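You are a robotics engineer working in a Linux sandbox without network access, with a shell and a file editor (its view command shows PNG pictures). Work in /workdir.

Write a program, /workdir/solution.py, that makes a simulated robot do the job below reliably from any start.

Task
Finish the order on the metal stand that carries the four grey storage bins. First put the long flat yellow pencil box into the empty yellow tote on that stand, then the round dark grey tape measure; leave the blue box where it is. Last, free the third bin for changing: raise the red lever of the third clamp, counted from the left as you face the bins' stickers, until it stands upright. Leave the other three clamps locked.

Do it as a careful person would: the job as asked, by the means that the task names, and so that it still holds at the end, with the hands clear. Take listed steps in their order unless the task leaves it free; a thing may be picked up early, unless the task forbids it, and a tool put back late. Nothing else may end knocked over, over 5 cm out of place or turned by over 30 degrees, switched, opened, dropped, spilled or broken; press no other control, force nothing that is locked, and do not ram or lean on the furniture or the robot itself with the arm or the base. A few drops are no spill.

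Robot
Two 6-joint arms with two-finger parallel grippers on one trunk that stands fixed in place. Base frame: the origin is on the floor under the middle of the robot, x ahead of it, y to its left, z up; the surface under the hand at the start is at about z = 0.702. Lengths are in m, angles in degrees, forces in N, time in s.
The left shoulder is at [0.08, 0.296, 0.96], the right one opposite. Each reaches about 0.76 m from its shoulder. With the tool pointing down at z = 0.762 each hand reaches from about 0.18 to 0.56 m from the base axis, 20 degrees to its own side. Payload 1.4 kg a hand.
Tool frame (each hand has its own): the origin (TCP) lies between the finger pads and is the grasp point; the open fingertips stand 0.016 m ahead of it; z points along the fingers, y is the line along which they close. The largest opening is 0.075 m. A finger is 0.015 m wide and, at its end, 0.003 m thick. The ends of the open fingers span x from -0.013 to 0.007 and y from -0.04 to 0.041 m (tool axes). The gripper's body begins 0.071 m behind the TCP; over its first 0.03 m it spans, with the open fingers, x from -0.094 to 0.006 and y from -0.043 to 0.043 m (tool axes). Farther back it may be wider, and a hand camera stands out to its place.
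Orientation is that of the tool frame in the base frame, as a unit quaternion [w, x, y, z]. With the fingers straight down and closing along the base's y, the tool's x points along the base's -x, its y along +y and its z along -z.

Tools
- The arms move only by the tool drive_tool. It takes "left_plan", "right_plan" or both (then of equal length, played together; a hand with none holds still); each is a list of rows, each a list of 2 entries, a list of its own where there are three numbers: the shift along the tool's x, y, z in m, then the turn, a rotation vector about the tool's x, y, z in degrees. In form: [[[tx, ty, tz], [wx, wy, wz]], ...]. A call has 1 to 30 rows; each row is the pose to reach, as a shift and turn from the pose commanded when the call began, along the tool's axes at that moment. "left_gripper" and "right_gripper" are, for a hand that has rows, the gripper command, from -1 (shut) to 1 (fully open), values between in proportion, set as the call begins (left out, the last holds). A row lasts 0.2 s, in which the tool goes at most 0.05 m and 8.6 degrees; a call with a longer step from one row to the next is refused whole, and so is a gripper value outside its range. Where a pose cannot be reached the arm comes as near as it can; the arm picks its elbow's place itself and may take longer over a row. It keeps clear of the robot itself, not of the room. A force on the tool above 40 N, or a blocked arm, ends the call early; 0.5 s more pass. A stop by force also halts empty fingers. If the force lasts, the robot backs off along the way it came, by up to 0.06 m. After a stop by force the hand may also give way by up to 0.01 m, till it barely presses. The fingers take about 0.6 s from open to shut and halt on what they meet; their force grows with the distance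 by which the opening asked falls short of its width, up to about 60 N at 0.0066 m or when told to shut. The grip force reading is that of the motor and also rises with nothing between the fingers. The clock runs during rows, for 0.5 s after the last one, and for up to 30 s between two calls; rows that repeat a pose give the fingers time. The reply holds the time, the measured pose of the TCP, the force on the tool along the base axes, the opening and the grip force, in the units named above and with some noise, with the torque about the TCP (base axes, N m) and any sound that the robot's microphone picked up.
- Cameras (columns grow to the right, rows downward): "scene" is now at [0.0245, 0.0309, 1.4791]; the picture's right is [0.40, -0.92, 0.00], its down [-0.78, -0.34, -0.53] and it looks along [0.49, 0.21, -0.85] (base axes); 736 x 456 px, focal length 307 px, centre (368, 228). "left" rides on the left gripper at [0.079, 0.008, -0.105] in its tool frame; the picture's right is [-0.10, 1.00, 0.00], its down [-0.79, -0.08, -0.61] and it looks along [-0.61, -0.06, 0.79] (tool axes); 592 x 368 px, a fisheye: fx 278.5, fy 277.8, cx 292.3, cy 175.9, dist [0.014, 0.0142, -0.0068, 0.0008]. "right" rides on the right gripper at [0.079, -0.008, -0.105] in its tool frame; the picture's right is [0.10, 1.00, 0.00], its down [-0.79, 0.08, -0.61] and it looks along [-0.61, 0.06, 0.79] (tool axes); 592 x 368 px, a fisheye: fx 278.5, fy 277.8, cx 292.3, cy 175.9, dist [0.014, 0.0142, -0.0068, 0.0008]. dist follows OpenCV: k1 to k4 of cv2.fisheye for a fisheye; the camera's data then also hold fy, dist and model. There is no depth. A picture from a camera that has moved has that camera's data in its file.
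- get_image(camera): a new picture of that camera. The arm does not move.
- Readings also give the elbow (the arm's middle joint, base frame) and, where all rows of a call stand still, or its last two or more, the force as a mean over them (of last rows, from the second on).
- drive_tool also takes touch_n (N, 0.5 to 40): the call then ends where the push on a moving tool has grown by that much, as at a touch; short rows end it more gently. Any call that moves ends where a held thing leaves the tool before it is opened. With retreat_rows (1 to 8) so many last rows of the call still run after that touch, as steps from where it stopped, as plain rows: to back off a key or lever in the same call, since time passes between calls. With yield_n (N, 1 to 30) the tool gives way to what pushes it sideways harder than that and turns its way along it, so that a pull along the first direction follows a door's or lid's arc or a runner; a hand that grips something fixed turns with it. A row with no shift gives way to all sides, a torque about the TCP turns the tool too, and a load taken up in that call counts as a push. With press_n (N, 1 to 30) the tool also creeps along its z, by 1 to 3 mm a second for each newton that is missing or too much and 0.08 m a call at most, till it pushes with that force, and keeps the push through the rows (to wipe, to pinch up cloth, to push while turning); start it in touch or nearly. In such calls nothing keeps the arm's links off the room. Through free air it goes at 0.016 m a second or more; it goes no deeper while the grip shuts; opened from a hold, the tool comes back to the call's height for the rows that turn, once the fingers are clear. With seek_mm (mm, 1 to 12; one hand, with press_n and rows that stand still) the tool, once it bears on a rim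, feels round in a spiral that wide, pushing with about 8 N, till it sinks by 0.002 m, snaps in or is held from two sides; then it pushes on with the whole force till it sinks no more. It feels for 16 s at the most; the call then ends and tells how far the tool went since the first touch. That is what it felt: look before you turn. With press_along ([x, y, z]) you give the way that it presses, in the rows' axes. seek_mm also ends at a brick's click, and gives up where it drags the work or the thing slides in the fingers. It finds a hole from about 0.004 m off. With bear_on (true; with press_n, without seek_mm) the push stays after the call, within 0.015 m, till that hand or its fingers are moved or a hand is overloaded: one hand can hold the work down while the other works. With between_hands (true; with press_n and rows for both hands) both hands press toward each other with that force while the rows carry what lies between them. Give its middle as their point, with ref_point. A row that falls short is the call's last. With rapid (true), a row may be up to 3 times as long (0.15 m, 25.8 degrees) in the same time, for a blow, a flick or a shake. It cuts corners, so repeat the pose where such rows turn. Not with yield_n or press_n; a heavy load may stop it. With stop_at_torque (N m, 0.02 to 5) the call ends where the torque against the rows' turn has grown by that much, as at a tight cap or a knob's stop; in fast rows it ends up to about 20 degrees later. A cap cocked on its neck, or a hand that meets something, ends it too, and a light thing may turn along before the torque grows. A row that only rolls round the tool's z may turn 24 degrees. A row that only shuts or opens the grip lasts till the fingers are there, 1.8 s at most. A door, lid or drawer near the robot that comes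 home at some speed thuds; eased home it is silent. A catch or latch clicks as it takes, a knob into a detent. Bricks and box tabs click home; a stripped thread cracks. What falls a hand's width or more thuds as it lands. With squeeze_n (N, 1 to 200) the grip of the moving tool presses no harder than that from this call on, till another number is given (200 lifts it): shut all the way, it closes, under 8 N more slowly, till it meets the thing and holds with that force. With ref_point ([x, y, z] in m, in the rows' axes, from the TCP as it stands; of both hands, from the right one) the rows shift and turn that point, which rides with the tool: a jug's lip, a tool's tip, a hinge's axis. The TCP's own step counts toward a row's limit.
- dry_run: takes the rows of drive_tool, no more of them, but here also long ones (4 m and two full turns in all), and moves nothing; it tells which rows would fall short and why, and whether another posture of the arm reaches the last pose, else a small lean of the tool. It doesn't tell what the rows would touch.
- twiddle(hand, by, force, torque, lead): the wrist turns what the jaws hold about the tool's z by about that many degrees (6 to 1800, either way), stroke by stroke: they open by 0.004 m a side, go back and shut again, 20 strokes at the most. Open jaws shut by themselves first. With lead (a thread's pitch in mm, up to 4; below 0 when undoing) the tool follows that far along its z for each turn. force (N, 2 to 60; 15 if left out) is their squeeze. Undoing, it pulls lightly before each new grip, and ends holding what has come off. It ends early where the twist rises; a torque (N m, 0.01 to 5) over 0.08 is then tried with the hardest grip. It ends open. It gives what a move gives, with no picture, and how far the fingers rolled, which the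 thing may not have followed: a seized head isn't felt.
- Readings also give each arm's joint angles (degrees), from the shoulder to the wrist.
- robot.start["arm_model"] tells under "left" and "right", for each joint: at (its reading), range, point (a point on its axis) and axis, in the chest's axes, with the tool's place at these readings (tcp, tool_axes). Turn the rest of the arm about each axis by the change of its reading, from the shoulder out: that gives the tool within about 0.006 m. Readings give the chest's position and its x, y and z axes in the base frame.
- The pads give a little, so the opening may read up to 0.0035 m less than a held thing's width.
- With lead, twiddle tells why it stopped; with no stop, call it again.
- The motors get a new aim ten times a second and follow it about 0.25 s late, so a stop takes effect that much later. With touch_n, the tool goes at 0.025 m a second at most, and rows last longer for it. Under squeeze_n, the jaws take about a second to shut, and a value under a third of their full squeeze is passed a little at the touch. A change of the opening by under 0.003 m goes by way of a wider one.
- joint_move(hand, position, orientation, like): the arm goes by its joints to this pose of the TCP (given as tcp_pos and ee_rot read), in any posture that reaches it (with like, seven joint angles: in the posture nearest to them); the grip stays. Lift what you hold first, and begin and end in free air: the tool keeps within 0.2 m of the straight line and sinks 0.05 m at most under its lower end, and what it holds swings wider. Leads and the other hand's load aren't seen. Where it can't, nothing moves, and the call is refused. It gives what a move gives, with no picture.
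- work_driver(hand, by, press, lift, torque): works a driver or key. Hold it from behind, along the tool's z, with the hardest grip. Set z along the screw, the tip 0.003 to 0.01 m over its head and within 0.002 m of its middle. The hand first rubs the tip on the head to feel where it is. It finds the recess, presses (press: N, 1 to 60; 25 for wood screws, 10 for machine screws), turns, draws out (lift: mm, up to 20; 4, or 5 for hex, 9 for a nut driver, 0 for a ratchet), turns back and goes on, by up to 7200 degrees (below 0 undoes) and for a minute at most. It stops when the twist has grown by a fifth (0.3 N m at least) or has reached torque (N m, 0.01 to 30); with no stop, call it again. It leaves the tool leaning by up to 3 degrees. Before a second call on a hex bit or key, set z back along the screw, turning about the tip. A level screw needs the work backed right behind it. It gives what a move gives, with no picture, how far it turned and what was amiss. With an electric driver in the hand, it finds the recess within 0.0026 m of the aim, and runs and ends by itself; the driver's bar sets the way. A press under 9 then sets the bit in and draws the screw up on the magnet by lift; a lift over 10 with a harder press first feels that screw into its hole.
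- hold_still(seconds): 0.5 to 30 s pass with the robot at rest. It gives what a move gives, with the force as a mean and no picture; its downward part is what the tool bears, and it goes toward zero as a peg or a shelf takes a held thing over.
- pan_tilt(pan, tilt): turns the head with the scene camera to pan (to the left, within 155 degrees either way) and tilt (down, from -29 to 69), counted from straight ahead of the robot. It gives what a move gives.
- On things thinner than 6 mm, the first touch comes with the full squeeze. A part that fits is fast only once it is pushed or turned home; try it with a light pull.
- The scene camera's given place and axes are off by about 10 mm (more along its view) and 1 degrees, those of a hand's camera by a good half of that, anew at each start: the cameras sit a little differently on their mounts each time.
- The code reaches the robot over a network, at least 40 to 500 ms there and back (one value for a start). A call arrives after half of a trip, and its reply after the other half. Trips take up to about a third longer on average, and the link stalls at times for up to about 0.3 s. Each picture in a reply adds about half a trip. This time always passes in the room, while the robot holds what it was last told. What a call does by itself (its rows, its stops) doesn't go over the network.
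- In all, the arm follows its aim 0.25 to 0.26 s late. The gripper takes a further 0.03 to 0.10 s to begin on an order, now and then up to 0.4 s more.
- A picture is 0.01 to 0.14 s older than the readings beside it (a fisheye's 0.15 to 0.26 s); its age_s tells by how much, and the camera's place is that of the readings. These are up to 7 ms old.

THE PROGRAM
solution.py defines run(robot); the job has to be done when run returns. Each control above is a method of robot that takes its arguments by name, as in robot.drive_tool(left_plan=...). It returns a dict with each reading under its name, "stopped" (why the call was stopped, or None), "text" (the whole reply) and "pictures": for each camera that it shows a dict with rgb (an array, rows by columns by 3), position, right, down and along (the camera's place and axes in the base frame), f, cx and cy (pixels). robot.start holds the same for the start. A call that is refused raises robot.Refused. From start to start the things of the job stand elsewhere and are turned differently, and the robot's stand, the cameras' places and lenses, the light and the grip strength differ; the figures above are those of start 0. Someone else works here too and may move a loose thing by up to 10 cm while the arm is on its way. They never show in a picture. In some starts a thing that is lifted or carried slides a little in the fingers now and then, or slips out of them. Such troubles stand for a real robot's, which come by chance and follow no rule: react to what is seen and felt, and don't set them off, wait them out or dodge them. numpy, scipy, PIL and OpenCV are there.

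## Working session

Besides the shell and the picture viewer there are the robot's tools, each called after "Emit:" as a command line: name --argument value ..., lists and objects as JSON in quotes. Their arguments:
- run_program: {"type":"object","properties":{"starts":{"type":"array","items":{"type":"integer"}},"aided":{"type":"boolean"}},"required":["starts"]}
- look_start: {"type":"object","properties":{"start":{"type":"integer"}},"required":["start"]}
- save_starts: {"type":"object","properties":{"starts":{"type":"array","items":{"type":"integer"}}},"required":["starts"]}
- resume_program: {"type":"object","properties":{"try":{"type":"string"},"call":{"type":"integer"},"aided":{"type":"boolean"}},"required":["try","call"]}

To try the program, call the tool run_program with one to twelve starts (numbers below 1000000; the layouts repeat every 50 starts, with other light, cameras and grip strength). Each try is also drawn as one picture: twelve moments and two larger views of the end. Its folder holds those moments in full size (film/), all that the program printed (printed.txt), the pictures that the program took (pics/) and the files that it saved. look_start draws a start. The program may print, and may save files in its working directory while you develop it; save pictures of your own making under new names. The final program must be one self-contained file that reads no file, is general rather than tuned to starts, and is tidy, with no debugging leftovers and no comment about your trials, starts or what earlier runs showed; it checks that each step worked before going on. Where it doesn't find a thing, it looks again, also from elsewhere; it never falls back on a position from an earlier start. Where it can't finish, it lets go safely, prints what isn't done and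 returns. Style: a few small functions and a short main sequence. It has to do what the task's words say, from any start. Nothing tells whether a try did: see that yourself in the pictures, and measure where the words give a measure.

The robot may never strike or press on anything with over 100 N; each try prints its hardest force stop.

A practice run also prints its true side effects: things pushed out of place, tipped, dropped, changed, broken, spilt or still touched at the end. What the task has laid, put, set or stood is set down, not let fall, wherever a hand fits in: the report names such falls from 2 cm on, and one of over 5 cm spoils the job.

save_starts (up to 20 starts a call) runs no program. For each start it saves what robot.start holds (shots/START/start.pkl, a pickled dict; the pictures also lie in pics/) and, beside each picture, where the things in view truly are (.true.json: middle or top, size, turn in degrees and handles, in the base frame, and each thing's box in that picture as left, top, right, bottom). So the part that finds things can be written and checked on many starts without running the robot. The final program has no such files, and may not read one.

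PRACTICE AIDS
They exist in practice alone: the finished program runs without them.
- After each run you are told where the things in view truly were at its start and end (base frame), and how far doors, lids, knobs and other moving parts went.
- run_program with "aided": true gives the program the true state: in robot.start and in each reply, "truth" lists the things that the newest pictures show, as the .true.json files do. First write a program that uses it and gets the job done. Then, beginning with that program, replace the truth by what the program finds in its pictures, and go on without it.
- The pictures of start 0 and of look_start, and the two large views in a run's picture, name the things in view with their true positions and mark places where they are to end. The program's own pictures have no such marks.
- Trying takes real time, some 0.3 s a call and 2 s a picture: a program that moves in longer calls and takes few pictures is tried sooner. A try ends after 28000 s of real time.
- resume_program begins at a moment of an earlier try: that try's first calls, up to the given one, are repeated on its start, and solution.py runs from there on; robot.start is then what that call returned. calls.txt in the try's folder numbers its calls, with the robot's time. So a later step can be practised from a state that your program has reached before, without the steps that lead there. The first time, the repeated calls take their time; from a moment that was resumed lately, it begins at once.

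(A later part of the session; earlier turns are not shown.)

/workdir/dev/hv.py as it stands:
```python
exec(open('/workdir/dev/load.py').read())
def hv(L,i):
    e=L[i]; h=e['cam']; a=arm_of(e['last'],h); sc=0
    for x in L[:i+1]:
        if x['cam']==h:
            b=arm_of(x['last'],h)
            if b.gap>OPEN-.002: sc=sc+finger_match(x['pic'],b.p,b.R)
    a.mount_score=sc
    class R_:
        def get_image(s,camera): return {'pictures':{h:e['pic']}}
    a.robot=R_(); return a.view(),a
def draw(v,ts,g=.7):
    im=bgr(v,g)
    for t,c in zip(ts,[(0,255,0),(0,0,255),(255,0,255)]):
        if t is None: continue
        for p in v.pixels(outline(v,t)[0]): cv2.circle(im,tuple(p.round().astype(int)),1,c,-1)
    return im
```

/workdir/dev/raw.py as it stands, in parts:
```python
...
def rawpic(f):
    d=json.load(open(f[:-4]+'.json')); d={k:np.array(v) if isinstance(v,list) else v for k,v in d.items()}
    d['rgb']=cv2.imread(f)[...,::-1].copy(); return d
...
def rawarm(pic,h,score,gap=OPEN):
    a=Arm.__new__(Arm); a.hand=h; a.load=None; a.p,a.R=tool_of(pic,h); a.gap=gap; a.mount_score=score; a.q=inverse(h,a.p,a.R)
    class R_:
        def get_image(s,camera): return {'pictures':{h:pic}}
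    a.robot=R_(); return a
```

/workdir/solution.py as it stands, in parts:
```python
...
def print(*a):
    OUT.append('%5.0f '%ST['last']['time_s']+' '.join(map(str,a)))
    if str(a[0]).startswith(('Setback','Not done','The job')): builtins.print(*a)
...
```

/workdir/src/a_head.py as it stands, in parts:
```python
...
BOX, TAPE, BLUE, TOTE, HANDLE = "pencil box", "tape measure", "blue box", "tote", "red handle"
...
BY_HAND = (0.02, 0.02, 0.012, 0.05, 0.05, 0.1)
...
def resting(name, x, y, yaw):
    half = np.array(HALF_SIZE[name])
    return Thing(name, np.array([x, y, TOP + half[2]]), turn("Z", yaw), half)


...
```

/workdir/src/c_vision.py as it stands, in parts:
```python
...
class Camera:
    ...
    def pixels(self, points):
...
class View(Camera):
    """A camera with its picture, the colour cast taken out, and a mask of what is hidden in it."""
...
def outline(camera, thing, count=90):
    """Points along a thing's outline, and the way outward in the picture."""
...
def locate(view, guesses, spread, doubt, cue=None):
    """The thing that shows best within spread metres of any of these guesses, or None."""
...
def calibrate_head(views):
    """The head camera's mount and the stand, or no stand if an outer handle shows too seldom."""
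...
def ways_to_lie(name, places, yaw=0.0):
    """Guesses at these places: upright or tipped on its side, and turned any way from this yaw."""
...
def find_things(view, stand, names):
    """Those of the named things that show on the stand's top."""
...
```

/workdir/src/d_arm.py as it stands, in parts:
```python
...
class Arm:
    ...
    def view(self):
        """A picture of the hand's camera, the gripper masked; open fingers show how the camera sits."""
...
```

View /workdir/runs/039_start44/film.png

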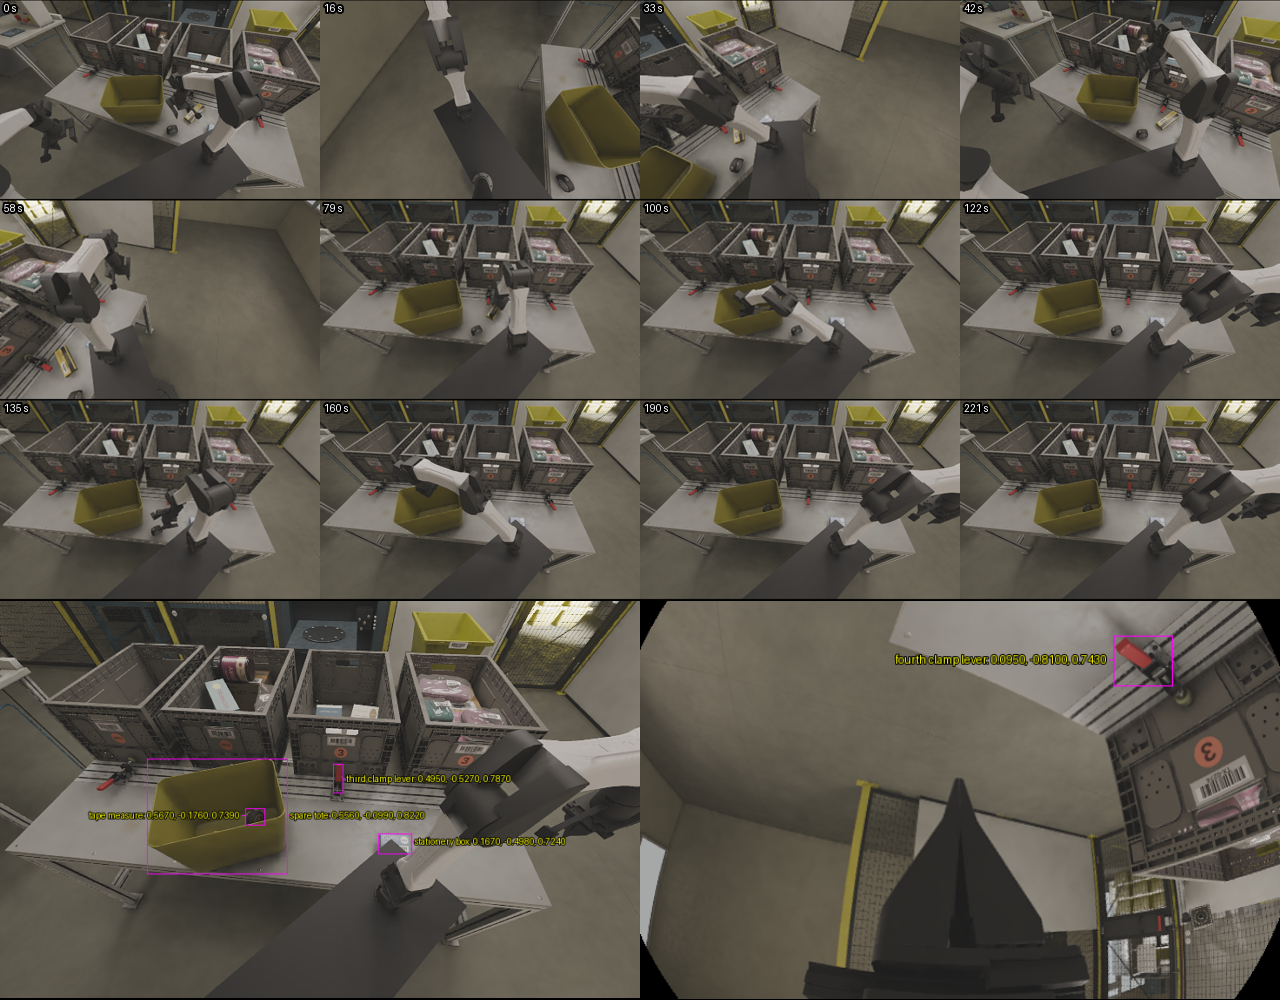

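```bash
cd /workdir && cat runs/039_start44/out.txt; grep -v -e anchor -e settle runs/039_start144/out.txt
```

```text
    6      anchor [-1.  4. -0.] [-1.  4. -0.]
   11      anchor [ 1. -1. -1.] [ 1. -1. -2.]
   24 CAL 6 None None
   29      anchor [-2.  1.  2.] [-2.  0.  2.]
   33      anchor [-0.  0.  0.] [-1.  0.  1.]
   46 CAL 12 [1.9 0.5 0. ] -44.98
   53      anchor [ 2.  1. -2.] [ 2.  1. -2.]
   58      anchor [ 1.  1. -2.] [ 1.  1. -2.]
   60   #12 s blue 0.44 d[ 0. 19.  1.] -89 true [0.167, -0.498, 0.724] -135.0 0
   60 MOVE pencil box right cost 4.3 shift 0.02 lean 21 bank 5 from [ 0.351 -0.466] to [ 0.541 -0.093  0.707] TOTE 1s
   68   #13 r penc 0.65 d[ 2.  9. -5.] -2 true [0.349, -0.465, 0.714] 109.0 0
   71      settle pick 1/2
   71   #14 r penc 0.70 d[ 2.  6. -6.] -2 true [0.349, -0.465, 0.714] 109.0 0
   73      settle pick 0/-1 -1/-1
   76      settle pick -1/1 -2/-1 -0/-1
   77      settle pick 0/3
   79   gap 0.0605 grip 19.3 z 0.719 lag [-1. -0.  3.]
   82      load [-3. -4.  0.] tilt 1
   94      load [-3.  3. -2.] tilt 20
  100      settle set_down -0/3 -0/-0
  109   #17 r penc 0.68 d[-3. -0. -5.] -1 true [0.542, -0.09, 0.718] -127.0 0
  121      anchor [ 1. -2. -2.] [ 1. -2. -3.]
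  123   #19 s blue 0.45 d[ 0. 19.  0.] -89 true [0.167, -0.498, 0.724] -135.0 0
  127   #21 s blue 0.45 d[ 0. 19.  1.] -89 true [0.167, -0.498, 0.724] -135.0 0
  127 MOVE tape measure right cost 1.2 shift 0.0 lean -28 bank 0 from [ 0.3   -0.244] to [ 0.568 -0.185  0.707] TOTE 1s
  135   #22 r tape 0.76 d[-0.  7. -1.] -1 true [0.3, -0.245, 0.735] 76.0 1
  138      settle pick -0/2
  138   #23 r tape 0.97 d[-0.  6.  0.] -0 true [0.3, -0.245, 0.735] 76.0 1
  140      settle pick -2/-0 0/-0
  142      settle pick 2/1 0/-0
  144      settle pick 0/1
  146   gap 0.0327 grip 35.8 z 0.740 lag [ 0. -1.  1.]
  149      load [-6. -2. -3.] tilt 1
  159      load [ -7.   1. -10.] tilt 21
  164      settle set_down 0/-2
  174   #26 r tape 0.62 d[ 0. -6. -3.] -1 true [0.567, -0.176, 0.739] -66.0 1
  185      anchor [ 0. -2. -3.] [ 0. -1. -3.]
  188   #28 s blue 0.44 d[ 0. 19.  1.] -90 true [0.167, -0.498, 0.724] -135.0 0
  192   #30 s blue 0.44 d[ 0. 19.  1.] -90 true [0.167, -0.498, 0.724] -135.0 0
  195   gap 0.0002 grip 14.6 z 1.044 lag [ 0. -1. -3.]
  200   #31 r red  0.96 at [ 0.432 -0.447  0.744] -47 up 0.23
  200   HANDLE [7. 7. 0.] -2 true -0.0
  204      settle raise_lever -0/1 0/-0
  209   heave [-44.  69.  29.]
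  214   #32 r red  0.67 at [ 0.514 -0.533  0.795] 133 up 0.92
  214   HANDLE [ 4.  7. -3.] 109 true 99.3
  221      anchor [ 2. -2. -5.] [ 2. -2. -4.]
  221 The job is done.
   28 CAL 6 None None
   56 CAL 12 [ 0.9 -0.5  0. ] -45.16
   71 MOVE pencil box right cost 4.6 shift 0.02 lean 21 bank 5 from [ 0.35  -0.466] to [ 0.54  -0.093  0.707] TOTE 1s
   80   #13 r penc 0.68 d[ 2. 10. -4.] -2 true [0.349, -0.465, 0.714] 109.0 0
   83   #14 r penc 0.73 d[ 2.  6. -5.] -2 true [0.349, -0.465, 0.714] 109.0 0
   96   gap 0.0604 grip 22.7 z 0.719 lag [ 0. -1.  3.]
  100      load [-4. -4.  1.] tilt 2
  108      load [-4.  3.  1.] tilt 17
  125   #17 r penc 0.69 d[-3.  0. -3.] -1 true [0.542, -0.089, 0.718] -127.0 0
  146   #21 s blue 0.44 d[-1. 19.  1.] -89 true [0.167, -0.498, 0.724] -135.0 0
  146 MOVE tape measure right cost 1.2 shift 0.0 lean -28 bank 0 from [ 0.298 -0.243] to [ 0.567 -0.185  0.707] TOTE 1s
  154   #22 r tape 0.78 d[ 1.  6. -2.] 0 true [0.3, -0.245, 0.735] 76.0 1
  158   #23 r tape 0.92 d[ 1.  6. -3.] 0 true [0.3, -0.245, 0.735] 76.0 1
  167   gap 0.0323 grip 36.0 z 0.739 lag [ 2. -1.  1.]
  171      load [-6. -2. -5.] tilt 1
  182      load [-4. -1.  1.] tilt 18
  199   #26 r tape 0.70 d[-1. -7. -7.] -1 true [0.569, -0.182, 0.739] -67.0 1
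  225   gap 0.0 grip 44.4 z 1.044 lag [-0. -1. -2.]
  230   #31 r red  0.96 at [ 0.433 -0.449  0.745] -48 up 0.23
  230   HANDLE [ 9.  7. -0.] -1 true -0.0
  241   heave [-42.  68.  30.]
  247   #32 r red  0.65 at [ 0.515 -0.533  0.796] 132 up 0.92
  247   HANDLE [ 6.  8. -3.] 109 true 99.3
  255 The job is done.
```

```bash
cd /workdir && cat src/[a-e]_*.py > solution.py && python - <<'EOF'
import ast,re
s=open('solution.py').read(); t=ast.parse(s)
print(len(s.splitlines()), max(map(len,s.splitlines())))
names=set()
for n in ast.walk(t):
    if isinstance(n,(ast.FunctionDef,ast.ClassDef)): names.add(n.name)
    if isinstance(n,ast.Name) and isinstance(n.ctx,ast.Store) and n.id.isupper(): names.add(n.id)
print([n for n in names if len(re.findall(r'\b'+n+r'\b',s))<2])
for f in ast.walk(t):
    if isinstance(f,ast.FunctionDef):
        st={n.id for n in ast.walk(f) if isinstance(n,ast.Name) and isinstance(n.ctx,ast.Store)}|{a.arg for a in f.args.args}
        ld={n.id for n in ast.walk(f) if isinstance(n,ast.Name) and isinstance(n.ctx,ast.Load)}
        if st-ld-{'_','self'}: print(f.name,st-ld-{'_'})
print(max((f.end_lineno-f.lineno,f.name) for f in ast.walk(t) if isinstance(f,ast.FunctionDef)))
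EOF
grep -n -i -E "open\(|truth|pickle|start [0-9]|trial" solution.py; cp solution.py dev/solution_040.py
```

```text
1329 110
['run']
(34, 'fit')
755:        trial = moved(change)
756:        return dot(view.pixels(trial.p + local @ trial.R.T) - edges, outward)
```

Emit:
run_program --starts '[200,201,202,203,204,205,206,207,208,209]'

```text
start 200: the program ran to its end; ended at 406 s after 209 calls; force stops 0; side effects: none; picture: runs/040_start200/film.png
truly, at the start (base frame, m): pencil box middle [0.628, -0.231, 0.714], turned -58.0 degrees; spare tote middle [0.535, 0.202, 0.822], turned -147.0 degrees; tape measure middle [0.469, -0.118, 0.735], turned -21.0 degrees; third clamp lever middle [0.69, -0.122, 0.743], turned to -0.0 degrees (shut 0.0, open 100.0); stationery box middle [0.52, -0.388, 0.724], turned -90.0 degrees; fourth clamp lever middle [0.69, -0.606, 0.743], turned to -0.0 degrees (shut 0.0, open 100.0)
truly, at the end (base frame, m): pencil box middle [0.527, 0.174, 0.718], turned 143.0 degrees; spare tote middle [0.535, 0.202, 0.822], turned -147.0 degrees; tape measure middle [0.524, 0.292, 0.739], turned -83.0 degrees; third clamp lever middle [0.773, -0.122, 0.787], turned to 99.1 degrees (shut 0.0, open 100.0)
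truly, parts that move: third clamp lever turns from 0 (shut) to 100 (open) degrees: -0 at the start, -0 to 99.7 on the way, 99.1 at the end; fourth clamp lever turns from 0 (shut) to 100 (open) degrees: -0 at the start, -0 to -0 on the way, -0 at the end; third clamp plunger slides from -1 (shut) to 24 (open) mm: 0.4 at the start, 0.3 to 22 on the way, 21.7 at the end; third clamp tip slides from 0 (shut) to 5 (open) mm: 2 at the start, 0 to 2.1 on the way, -0 at the end; fourth clamp plunger slides from -1 (shut) to 24 (open) mm: 0.4 at the start, 0.4 to 0.4 on the way, 0.4 at the end; fourth clamp tip slides from 0 (shut) to 5 (open) mm: 2 at the start, 2 to 2 on the way, 2 at the end
Setback: the tape measure slipped out of the fingers
The job is done.

start 201: the program ran to its end; ended at 226 s after 154 calls; force stops 0; side effects: none; picture: runs/040_start201/film.png
truly, at the start (base frame, m): pencil box middle [0.551, -0.14, 0.714], turned -160.0 degrees; spare tote middle [0.543, 0.207, 0.822], turned 100.0 degrees; tape measure middle [0.396, -0.074, 0.735], turned 113.0 degrees; third clamp lever middle [0.64, -0.022, 0.743], turned to -0.0 degrees (shut 0.0, open 100.0); stationery box middle [0.511, -0.32, 0.724], turned -90.0 degrees; fourth clamp lever middle [0.64, -0.506, 0.743], turned to -0.0 degrees (shut 0.0, open 100.0)
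truly, at the end (base frame, m): pencil box middle [0.553, 0.231, 0.718], turned 177.0 degrees; spare tote middle [0.543, 0.207, 0.822], turned 100.0 degrees; tape measure middle [0.52, 0.161, 0.739], turned -154.0 degrees; third clamp lever middle [0.723, -0.022, 0.788], turned to 99.0 degrees (shut 0.0, open 100.0)
truly, parts that move: third clamp lever turns from 0 (shut) to 100 (open) degrees: -0 at the start, -0 to 99 on the way, 99 at the end; fourth clamp lever turns from 0 (shut) to 100 (open) degrees: -0 at the start, -0 to -0 on the way, -0 at the end; third clamp tip slides from 0 (shut) to 5 (open) mm: 2 at the start, -0 to 2 on the way, -0 at the end; fourth clamp plunger slides from -1 (shut) to 24 (open) mm: 0.4 at the start, 0.4 to 0.4 on the way, 0.4 at the end; fourth clamp tip slides from 0 (shut) to 5 (open) mm: 2 at the start, 2 to 2 on the way, 2 at the end; third clamp plunger slides from -1 (shut) to 24 (open) mm: 0.4 at the start, 0.4 to 21.7 on the way, 21.7 at the end; second clamp lever turns from 0 (shut) to 100 (open) degrees: -0 at the start, -0 to -0 on the way, -0 at the end
The job is done.

start 202: the program ran to its end; ended at 318 s after 227 calls; force stops 0; side effects: none; picture: runs/040_start202/film.png
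truly, at the start (base frame, m): pencil box middle [0.615, -0.345, 0.714], turned 162.0 degrees; spare tote middle [0.536, 0.115, 0.822], turned 37.0 degrees; tape measure middle [0.495, -0.181, 0.735], turned 75.0 degrees; third clamp lever middle [0.69, -0.122, 0.743], turned to -0.0 degrees (shut 0.0, open 100.0); stationery box middle [0.52, -0.494, 0.724], turned -90.0 degrees; second clamp lever middle [0.69, 0.354, 0.743], turned to -0.0 degrees (shut 0.0, open 100.0); fourth clamp lever middle [0.69, -0.606, 0.743], turned to -0.0 degrees (shut 0.0, open 100.0); second clamp plunger middle [0.797, 0.354, 0.73], slid to 0.0004 (shut -0.001, open 0.024)
truly, at the end (base frame, m): pencil box middle [0.547, 0.1, 0.718], turned -42.0 degrees; spare tote middle [0.536, 0.115, 0.822], turned 37.0 degrees; tape measure middle [0.516, 0.227, 0.739], turned 79.0 degrees; third clamp lever middle [0.773, -0.122, 0.787], turned to 99.2 degrees (shut 0.0, open 100.0)
truly, parts that move: third clamp lever turns from 0 (shut) to 100 (open) degrees: -0 at the start, -0 to 99.2 on the way, 99.2 at the end; second clamp lever turns from 0 (shut) to 100 (open) degrees: -0 at the start, -0 to -0 on the way, -0 at the end; fourth clamp lever turns from 0 (shut) to 100 (open) degrees: -0 at the start, -0 to -0 on the way, -0 at the end; second clamp plunger slides from -1 (shut) to 24 (open) mm: 0.4 at the start, 0.4 to 0.4 on the way, 0.4 at the end; third clamp plunger slides from -1 (shut) to 24 (open) mm: 0.4 at the start, 0.3 to 21.7 on the way, 21.7 at the end; third clamp tip slides from 0 (shut) to 5 (open) mm: 2 at the start, -0 to 2.1 on the way, -0 at the end; fourth clamp plunger slides from -1 (shut) to 24 (open) mm: 0.4 at the start, 0.4 to 0.4 on the way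, 0.4 at the end; fourth clamp tip slides from 0 (shut) to 5 (open) mm: 2 at the start, 2 to 2 on the way, 2 at the end
The job is done.

start 203: the program ran to its end; ended at 274 s after 154 calls; force stops 0; side effects: none; picture: runs/040_start203/film.png
truly, at the start (base frame, m): pencil box middle [0.431, -0.2, 0.714], turned -5.0 degrees; spare tote middle [0.522, 0.158, 0.822], turned 5.0 degrees; tape measure middle [0.304, -0.044, 0.735], turned -144.0 degrees; third clamp lever middle [0.59, -0.072, 0.743], turned to -0.0 degrees (shut 0.0, open 100.0); stationery box middle [0.453, -0.37, 0.724], turned -90.0 degrees; second clamp lever middle [0.59, 0.404, 0.743], turned to -0.0 degrees (shut 0.0, open 100.0); fourth clamp lever middle [0.59, -0.556, 0.743], turned to -0.0 degrees (shut 0.0, open 100.0); second clamp plunger middle [0.697, 0.404, 0.73], slid to 0.0004 (shut -0.001, open 0.024); second clamp tip middle [0.741, 0.404, 0.73], slid to 0.002 (shut 0.0, open 0.005); third clamp plunger middle [0.697, -0.072, 0.73], slid to 0.0004 (shut -0.001, open 0.024); third clamp tip middle [0.741, -0.072, 0.73], slid to 0.002 (shut 0.0, open 0.005)
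truly, at the end (base frame, m): pencil box middle [0.504, 0.136, 0.718], turned -69.0 degrees; spare tote middle [0.522, 0.158, 0.822], turned 5.0 degrees; tape measure middle [0.561, 0.21, 0.739], turned -115.0 degrees; third clamp lever middle [0.673, -0.072, 0.787], turned to 99.2 degrees (shut 0.0, open 100.0)
truly, parts that move: third clamp lever turns from 0 (shut) to 100 (open) degrees: -0 at the start, -0 to 99.2 on the way, 99.2 at the end; second clamp lever turns from 0 (shut) to 100 (open) degrees: -0 at the start, -0 to -0 on the way, -0 at the end; fourth clamp lever turns from 0 (shut) to 100 (open) degrees: -0 at the start, -0 to -0 on the way, -0 at the end; second clamp plunger slides from -1 (shut) to 24 (open) mm: 0.4 at the start, 0.4 to 0.4 on the way, 0.4 at the end; second clamp tip slides from 0 (shut) to 5 (open) mm: 2 at the start, 2 to 2 on the way, 2 at the end; third clamp plunger slides from -1 (shut) to 24 (open) mm: 0.4 at the start, 0.3 to 21.7 on the way, 21.7 at the end; third clamp tip slides from 0 (shut) to 5 (open) mm: 2 at the start, -0 to 2.1 on the way, -0 at the end; fourth clamp plunger slides from -1 (shut) to 24 (open) mm: 0.4 at the start, 0.4 to 0.4 on the way, 0.4 at the end
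The job is done.

start 204: the program ran to its end; ended at 226 s after 142 calls; force stops 0; side effects: none; picture: runs/040_start204/film.png
truly, at the start (base frame, m): pencil box middle [0.529, -0.245, 0.714], turned -174.0 degrees; spare tote middle [0.523, 0.088, 0.822], turned 85.0 degrees; tape measure middle [0.484, -0.12, 0.735], turned -159.0 degrees; third clamp lever middle [0.69, -0.072, 0.743], turned to -0.0 degrees (shut 0.0, open 100.0); stationery box middle [0.52, -0.418, 0.724], turned -90.0 degrees; second clamp lever middle [0.69, 0.404, 0.743], turned to -0.0 degrees (shut 0.0, open 100.0); fourth clamp lever middle [0.69, -0.556, 0.743], turned to -0.0 degrees (shut 0.0, open 100.0); second clamp plunger middle [0.797, 0.404, 0.73], slid to 0.0004 (shut -0.001, open 0.024)
truly, at the end (base frame, m): pencil box middle [0.494, 0.089, 0.718], turned -156.0 degrees; spare tote middle [0.523, 0.088, 0.822], turned 85.0 degrees; tape measure middle [0.428, 0.148, 0.739], turned -47.0 degrees; third clamp lever middle [0.773, -0.072, 0.787], turned to 99.3 degrees (shut 0.0, open 100.0)
truly, parts that move: third clamp lever turns from 0 (shut) to 100 (open) degrees: -0 at the start, -0 to 99.3 on the way, 99.3 at the end; second clamp lever turns from 0 (shut) to 100 (open) degrees: -0 at the start, -0 to -0 on the way, -0 at the end; fourth clamp lever turns from 0 (shut) to 100 (open) degrees: -0 at the start, -0 to -0 on the way, -0 at the end; second clamp plunger slides from -1 (shut) to 24 (open) mm: 0.4 at the start, 0.4 to 0.4 on the way, 0.4 at the end; fourth clamp plunger slides from -1 (shut) to 24 (open) mm: 0.4 at the start, 0.4 to 0.4 on the way, 0.4 at the end; fourth clamp tip slides from 0 (shut) to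 5 (open) mm: 2 at the start, 2 to 2 on the way, 2 at the end; third clamp tip slides from 0 (shut) to 5 (open) mm: 2 at the start, -0 to 2 on the way, -0 at the end; second clamp tip slides from 0 (shut) to 5 (open) mm: 2 at the start, 2 to 2 on the way, 2 at the end
Setback: the tape measure does not lie as it was seen
Setback: the tape measure does not lie as it was seen
The job is done.

start 205: the program ran to its end; ended at 370 s after 198 calls; force stops 0; side effects: none; picture: runs/040_start205/film.png
truly, at the start (base frame, m): pencil box middle [0.568, -0.192, 0.714], turned 160.0 degrees; spare tote middle [0.542, 0.342, 0.822], turned 67.0 degrees; tape measure middle [0.437, -0.052, 0.735], turned -170.0 degrees; third clamp lever middle [0.64, -0.022, 0.743], turned to -0.0 degrees (shut 0.0, open 100.0); stationery box middle [0.51, -0.32, 0.724], turned -90.0 degrees; fourth clamp lever middle [0.64, -0.506, 0.743], turned to -0.0 degrees (shut 0.0, open 100.0); fourth clamp plunger middle [0.747, -0.506, 0.73], slid to 0.0004 (shut -0.001, open 0.024); third clamp plunger middle [0.747, -0.022, 0.73], slid to 0.0004 (shut -0.001, open 0.024)
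truly, at the end (base frame, m): pencil box middle [0.529, 0.325, 0.718], turned 170.0 degrees; spare tote middle [0.542, 0.342, 0.822], turned 67.0 degrees; tape measure middle [0.488, 0.414, 0.739], turned 124.0 degrees; third clamp lever middle [0.723, -0.022, 0.787], turned to 99.3 degrees (shut 0.0, open 100.0)
truly, parts that move: third clamp lever turns from 0 (shut) to 100 (open) degrees: -0 at the start, -0 to 99.3 on the way, 99.3 at the end; fourth clamp lever turns from 0 (shut) to 100 (open) degrees: -0 at the start, -0 to -0 on the way, -0 at the end; fourth clamp plunger slides from -1 (shut) to 24 (open) mm: 0.4 at the start, 0.4 to 0.4 on the way, 0.4 at the end; third clamp plunger slides from -1 (shut) to 24 (open) mm: 0.4 at the start, 0.4 to 21.8 on the way, 21.8 at the end; third clamp tip slides from 0 (shut) to 5 (open) mm: 2 at the start, -0 to 2 on the way, -0 at the end; fourth clamp tip slides from 0 (shut) to 5 (open) mm: 2 at the start, 2 to 2 on the way, 2 at the end
Setback: the pencil box slipped out of the fingers
The job is done.

start 206: the program ran to its end; ended at 248 s after 149 calls; force stops 0; side effects: none; picture: runs/040_start206/film.png
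truly, at the start (base frame, m): pencil box middle [0.585, -0.074, 0.714], turned -67.0 degrees; spare tote middle [0.51, 0.178, 0.822], turned 93.0 degrees; tape measure middle [0.354, -0.011, 0.735], turned -44.0 degrees; third clamp lever middle [0.64, -0.022, 0.743], turned to -0.0 degrees (shut 0.0, open 100.0); stationery box middle [0.47, -0.286, 0.724], turned -90.0 degrees; fourth clamp lever middle [0.64, -0.506, 0.743], turned to -0.0 degrees (shut 0.0, open 100.0)
truly, at the end (base frame, m): pencil box middle [0.5, 0.191, 0.718], turned -12.0 degrees; spare tote middle [0.51, 0.178, 0.822], turned 93.0 degrees; tape measure middle [0.471, 0.127, 0.739], turned 18.0 degrees; third clamp lever middle [0.723, -0.022, 0.787], turned to 99.3 degrees (shut 0.0, open 100.0)
truly, parts that move: third clamp lever turns from 0 (shut) to 100 (open) degrees: -0 at the start, -0 to 99.3 on the way, 99.3 at the end; fourth clamp lever turns from 0 (shut) to 100 (open) degrees: -0 at the start, -0 to -0 on the way, -0 at the end; third clamp plunger slides from -1 (shut) to 24 (open) mm: 0.4 at the start, 0.3 to 21.8 on the way, 21.8 at the end; third clamp tip slides from 0 (shut) to 5 (open) mm: 2 at the start, -0 to 2.1 on the way, -0 at the end; second clamp lever turns from 0 (shut) to 100 (open) degrees: -0 at the start, -0 to -0 on the way, -0 at the end; second clamp plunger slides from -1 (shut) to 24 (open) mm: 0.4 at the start, 0.4 to 0.4 on the way, 0.4 at the end; second clamp tip slides from 0 (shut) to 5 (open) mm: 2 at the start, 2 to 2 on the way, 2 at the end; fourth clamp plunger slides from -1 (shut) to 24 (open) mm: 0.4 at the start, 0.4 to 0.4 on the way, 0.4 at the end
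The job is done.

start 207: the program ran to its end; ended at 301 s after 172 calls; force stops 0; side effects: none; picture: runs/040_start207/film.png
truly, at the start (base frame, m): pencil box middle [0.487, -0.16, 0.714], turned 55.0 degrees; spare tote middle [0.454, 0.273, 0.822], turned -2.0 degrees; tape measure middle [0.447, -0.024, 0.735], turned 153.0 degrees; third clamp lever middle [0.59, -0.022, 0.743], turned to -0.0 degrees (shut 0.0, open 100.0); stationery box middle [0.502, -0.32, 0.724], turned -90.0 degrees; fourth clamp lever middle [0.59, -0.506, 0.743], turned to -0.0 degrees (shut 0.0, open 100.0); third clamp plunger middle [0.697, -0.022, 0.73], slid to 0.0004 (shut -0.001, open 0.024)
truly, at the end (base frame, m): pencil box middle [0.471, 0.238, 0.718], turned 72.0 degrees; spare tote middle [0.454, 0.273, 0.822], turned -2.0 degrees; tape measure middle [0.424, 0.329, 0.739], turned -93.0 degrees; third clamp lever middle [0.673, -0.022, 0.788], turned to 99.1 degrees (shut 0.0, open 100.0)
truly, parts that move: third clamp lever turns from 0 (shut) to 100 (open) degrees: -0 at the start, -0 to 99.1 on the way, 99.1 at the end; fourth clamp lever turns from 0 (shut) to 100 (open) degrees: -0 at the start, -0 to -0 on the way, -0 at the end; third clamp plunger slides from -1 (shut) to 24 (open) mm: 0.4 at the start, 0.4 to 21.7 on the way, 21.7 at the end; third clamp tip slides from 0 (shut) to 5 (open) mm: 2 at the start, -0 to 2 on the way, -0 at the end; fourth clamp plunger slides from -1 (shut) to 24 (open) mm: 0.4 at the start, 0.4 to 0.4 on the way, 0.4 at the end; fourth clamp tip slides from 0 (shut) to 5 (open) mm: 2 at the start, 2 to 2 on the way, 2 at the end
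Setback: the pencil box slipped out of the fingers
The job is done.

start 208: the program ran to its end; ended at 284 s after 198 calls; force stops 0; side effects: none; picture: runs/040_start208/film.png
truly, at the start (base frame, m): pencil box middle [0.545, -0.143, 0.714], turned 90.0 degrees; spare tote middle [0.483, 0.241, 0.822], turned -51.0 degrees; tape measure middle [0.439, -0.058, 0.735], turned -95.0 degrees; third clamp lever middle [0.64, -0.072, 0.743], turned to -0.0 degrees (shut 0.0, open 100.0); stationery box middle [0.47, -0.313, 0.724], turned -90.0 degrees; second clamp plunger middle [0.747, 0.404, 0.73], slid to 0.0004 (shut -0.001, open 0.024); second clamp tip middle [0.791, 0.404, 0.73], slid to 0.002 (shut 0.0, open 0.005); fourth clamp lever middle [0.64, -0.556, 0.743], turned to -0.0 degrees (shut 0.0, open 100.0); third clamp plunger middle [0.747, -0.072, 0.73], slid to 0.0004 (shut -0.001, open 0.024)
truly, at the end (base frame, m): pencil box middle [0.475, 0.271, 0.718], turned -158.0 degrees; spare tote middle [0.483, 0.241, 0.822], turned -51.0 degrees; tape measure middle [0.447, 0.153, 0.739], turned 66.0 degrees; third clamp lever middle [0.723, -0.072, 0.787], turned to 99.2 degrees (shut 0.0, open 100.0)
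truly, parts that move: third clamp lever turns from 0 (shut) to 100 (open) degrees: -0 at the start, -0 to 99.2 on the way, 99.2 at the end; second clamp plunger slides from -1 (shut) to 24 (open) mm: 0.4 at the start, 0.4 to 0.4 on the way, 0.4 at the end; second clamp tip slides from 0 (shut) to 5 (open) mm: 2 at the start, 2 to 2 on the way, 2 at the end; fourth clamp lever turns from 0 (shut) to 100 (open) degrees: -0 at the start, -0 to -0 on the way, -0 at the end; third clamp plunger slides from -1 (shut) to 24 (open) mm: 0.4 at the start, 0.3 to 21.7 on the way, 21.7 at the end; third clamp tip slides from 0 (shut) to 5 (open) mm: 2 at the start, -0 to 2.1 on the way, -0 at the end
The job is done.

start 209: the program ran to its end; ended at 257 s after 153 calls; force stops 0; side effects: none; picture: runs/040_start209/film.png
truly, at the start (base frame, m): pencil box middle [0.53, -0.188, 0.714], turned -164.0 degrees; spare tote middle [0.476, 0.196, 0.822], turned -17.0 degrees; tape measure middle [0.37, -0.126, 0.735], turned -132.0 degrees; third clamp lever middle [0.59, -0.072, 0.743], turned to -0.0 degrees (shut 0.0, open 100.0); stationery box middle [0.473, -0.37, 0.724], turned -90.0 degrees; fourth clamp lever middle [0.59, -0.556, 0.743], turned to -0.0 degrees (shut 0.0, open 100.0); third clamp plunger middle [0.697, -0.072, 0.73], slid to 0.0004 (shut -0.001, open 0.024); fourth clamp plunger middle [0.697, -0.556, 0.73], slid to 0.0004 (shut -0.001, open 0.024); third clamp tip middle [0.741, -0.072, 0.73], slid to 0.002 (shut 0.0, open 0.005)
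truly, at the end (base frame, m): pencil box middle [0.478, 0.185, 0.718], turned -127.0 degrees; spare tote middle [0.476, 0.196, 0.822], turned -17.0 degrees; tape measure middle [0.46, 0.274, 0.739], turned 68.0 degrees; third clamp lever middle [0.673, -0.072, 0.787], turned to 99.3 degrees (shut 0.0, open 100.0)
truly, parts that move: third clamp lever turns from 0 (shut) to 100 (open) degrees: -0 at the start, -0 to 99.3 on the way, 99.3 at the end; fourth clamp lever turns from 0 (shut) to 100 (open) degrees: -0 at the start, -0 to -0 on the way, -0 at the end; third clamp plunger slides from -1 (shut) to 24 (open) mm: 0.4 at the start, 0.4 to 21.8 on the way, 21.8 at the end; fourth clamp plunger slides from -1 (shut) to 24 (open) mm: 0.4 at the start, 0.4 to 0.4 on the way, 0.4 at the end; third clamp tip slides from 0 (shut) to 5 (open) mm: 2 at the start, -0 to 2 on the way, -0 at the end; fourth clamp tip slides from 0 (shut) to 5 (open) mm: 2 at the start, 2 to 2 on the way, 2 at the end
The job is done.
```

```bash
cd /workdir && cat dev/raw.py && ls runs/040_start204/pics | grep png | tr '\n' ' '; grep -n get_image runs/040_start204/calls.txt | cut -c1-80
```

```text
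exec(open('/workdir/dev/hv.py').read())
import os
def rawpic(f):
    d=json.load(open(f[:-4]+'.json')); d={k:np.array(v) if isinstance(v,list) else v for k,v in d.items()}
    d['rgb']=cv2.imread(f)[...,::-1].copy(); return d
_s0=start(0)
def tool_of(pic,h):
    p0,R0=rpose(_s0,h); c0=_s0['pictures'][h]; ax=lambda c:np.stack([c['right'],c['down'],c['along']],1)
    R=ax(pic)@ax(c0).T@R0; R=Rotation.from_matrix(R).as_matrix()
    return pic['position']-R@R0.T@(c0['position']-p0),R
def rawarm(pic,h,score,gap=OPEN):
    a=Arm.__new__(Arm); a.hand=h; a.load=None; a.p,a.R=tool_of(pic,h); a.gap=gap; a.mount_score=score; a.q=inverse(h,a.p,a.R)
    class R_:
        def get_image(s,camera): return {'pictures':{h:pic}}
    a.robot=R_(); return a
000_left.png 000_right.png 000_scene.png 008_scene.png 010_scene.png 012_scene.png 014_scene.png 016_scene.png 018_scene.png 020_scene.png 024_right.png 026_right.png 039_scene.png 043_scene.png 056_right.png 063_scene.png 065_scene.png 067_scene.png 069_scene.png 074_left.png 084_scene.png 086_scene.png 090_right.png 097_scene.png 099_scene.png 104_left.png 109_left.png 121_scene.png 124_scene.png 136_left.png 141_scene.png 143_scene.png 145_scene.png 147_scene.png 150_right.png 163_right.png 6:6 13.3 s get_image
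8:8 15.1 s get_image
10:10 17.0 s get_image
12:12 18.5 s get_image
14:14 20.4 s get_image
16:16 22.3 s get_image
18:18 24.9 s get_image
21:21 33.8 s get_image
23:23 36.6 s get_image
34:34 48.1 s get_image
37:37 54.3 s get_image
48:48 67.3 s get_image
53:53 78.5 s get_image
55:55 79.8 s get_image
57:57 81.7 s get_image
59:59 83.1 s get_image
63:63 94.4 s get_image
70:70 108.7 s get_image
72:72 110.2 s get_image
75:75 118.1 s get_image
81:81 129.3 s get_image
83:83 130.8 s get_image
87:87 143.1 s get_image
91:91 147.7 s get_image
102:102 160.7 s get_image
105:105 167.0 s get_image
116:116 179.6 s get_image
120:120 187.8 s get_image
122:122 189.2 s get_image
124:124 190.8 s get_image
126:126 192.3 s get_image
129:129 202.2 s get_image
140:140 217.9 s get_image
```

View /workdir/runs/040_start204/film.png

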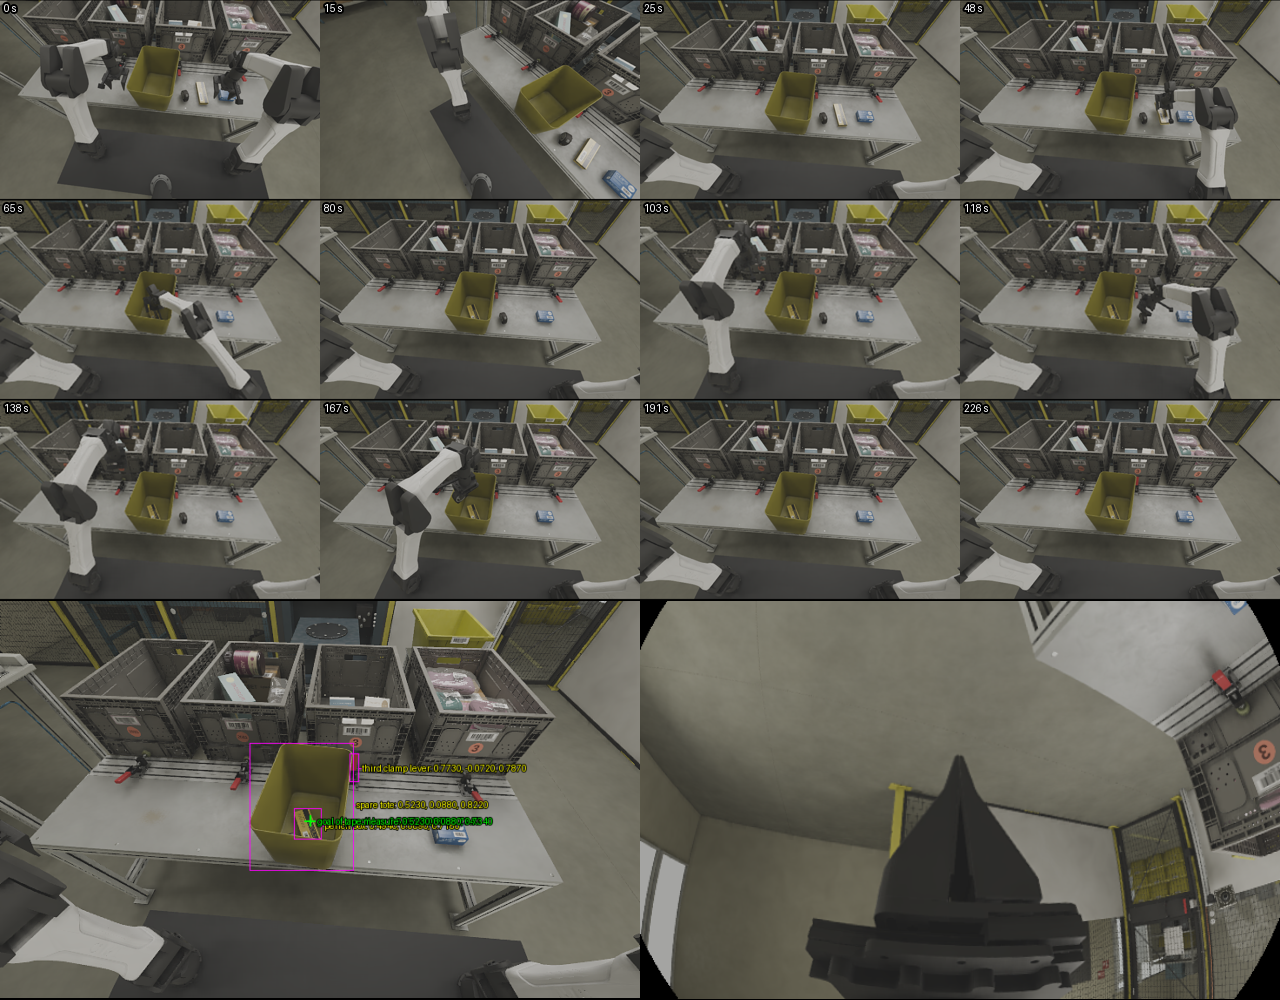

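```bash
cd /workdir && cat dev/hv.py | head -20; cat > dev/t20.py <<'EOF'
exec(open('/workdir/dev/raw.py').read())
d='runs/040_start204/pics/'
views=[View(rawpic(d+f'{n:03d}_scene.png')) for n in (8,10,12,14,16,18)]
m,stand=calibrate_head(views)
ims=[]
def crop(v,t,r=40,s=6):
    im=v.picture['rgb'][...,::-1].copy(); c=v.pixels(t.p).round().astype(int)
    im=cv2.copyMakeBorder(im,r,r,r,r,cv2.BORDER_CONSTANT)[c[1]:c[1]+2*r,c[0]:c[0]+2*r]
    s=320/(2*r); im=cv2.resize(im,(320,320),interpolation=cv2.INTER_CUBIC)
    for p in v.pixels(outline(v,t)[0]): cv2.circle(im,tuple(((p-c+r+.5)*s).round().astype(int)),1,(0,255,0),-1)
    return im
for n in (20,65,69,86,99):
    v=View(rawpic(d+f'{n:03d}_scene.png'),m); t=find_things(v,stand,[TOTE,BLUE,TAPE]).get(TAPE)
    print(n,t.p.round(3),np.degrees(t.yaw).round(),t.tipped,round(t.share,2)); ims.append(crop(v,t,22))
true=resting(TAPE,0.484,-0.12,np.radians(21))
for f,h in (('074_left','left'),('090_right','right'),('104_left','left')):
    pic=rawpic(d+f+'.png'); a=rawarm(pic,h,0); v=a.view()
    t=locate(v,ways_to_lie(TAPE,[true.p],true.yaw),0.045,BY_HAND)
    print(f,t and (t.p.round(3),np.degrees(t.yaw).round(),t.tipped,round(t.share,2))); ims.append(crop(v,t or true,90))
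cv2.imwrite('/tmp/a.png',np.vstack([np.hstack(ims[:4]),np.hstack(ims[4:8])]))
EOF
python dev/t20.py
```

```text
exec(open('/workdir/dev/load.py').read())
def hv(L,i):
    e=L[i]; h=e['cam']; a=arm_of(e['last'],h); sc=0
    for x in L[:i+1]:
        if x['cam']==h:
            b=arm_of(x['last'],h)
            if b.gap>OPEN-.002: sc=sc+finger_match(x['pic'],b.p,b.R)
    a.mount_score=sc
    class R_:
        def get_image(s,camera): return {'pictures':{h:e['pic']}}
    a.robot=R_(); return a.view(),a
def draw(v,ts,g=.7):
    im=bgr(v,g)
    for t,c in zip(ts,[(0,255,0),(0,0,255),(255,0,255)]):
        if t is None: continue
        for p in v.pixels(outline(v,t)[0]): cv2.circle(im,tuple(p.round().astype(int)),1,c,-1)
    return im
20 [ 0.482 -0.119  0.735] 19.0 False 0.82
65 [ 0.482 -0.119  0.735] 20.0 False 0.81
69 [ 0.482 -0.119  0.735] 18.0 False 0.82
86 [ 0.482 -0.119  0.735] 18.0 False 0.81
99 [ 0.482 -0.119  0.735] 18.0 False 0.82
074_left (array([ 0.518, -0.146,  0.717]), np.float64(22.0), np.True_, np.float64(0.52))
090_right (array([ 0.485, -0.115,  0.728]), np.float64(19.0), np.False_, np.float64(0.94))
104_left (array([ 0.483, -0.142,  0.746]), np.float64(22.0), np.False_, np.float64(0.59))
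```

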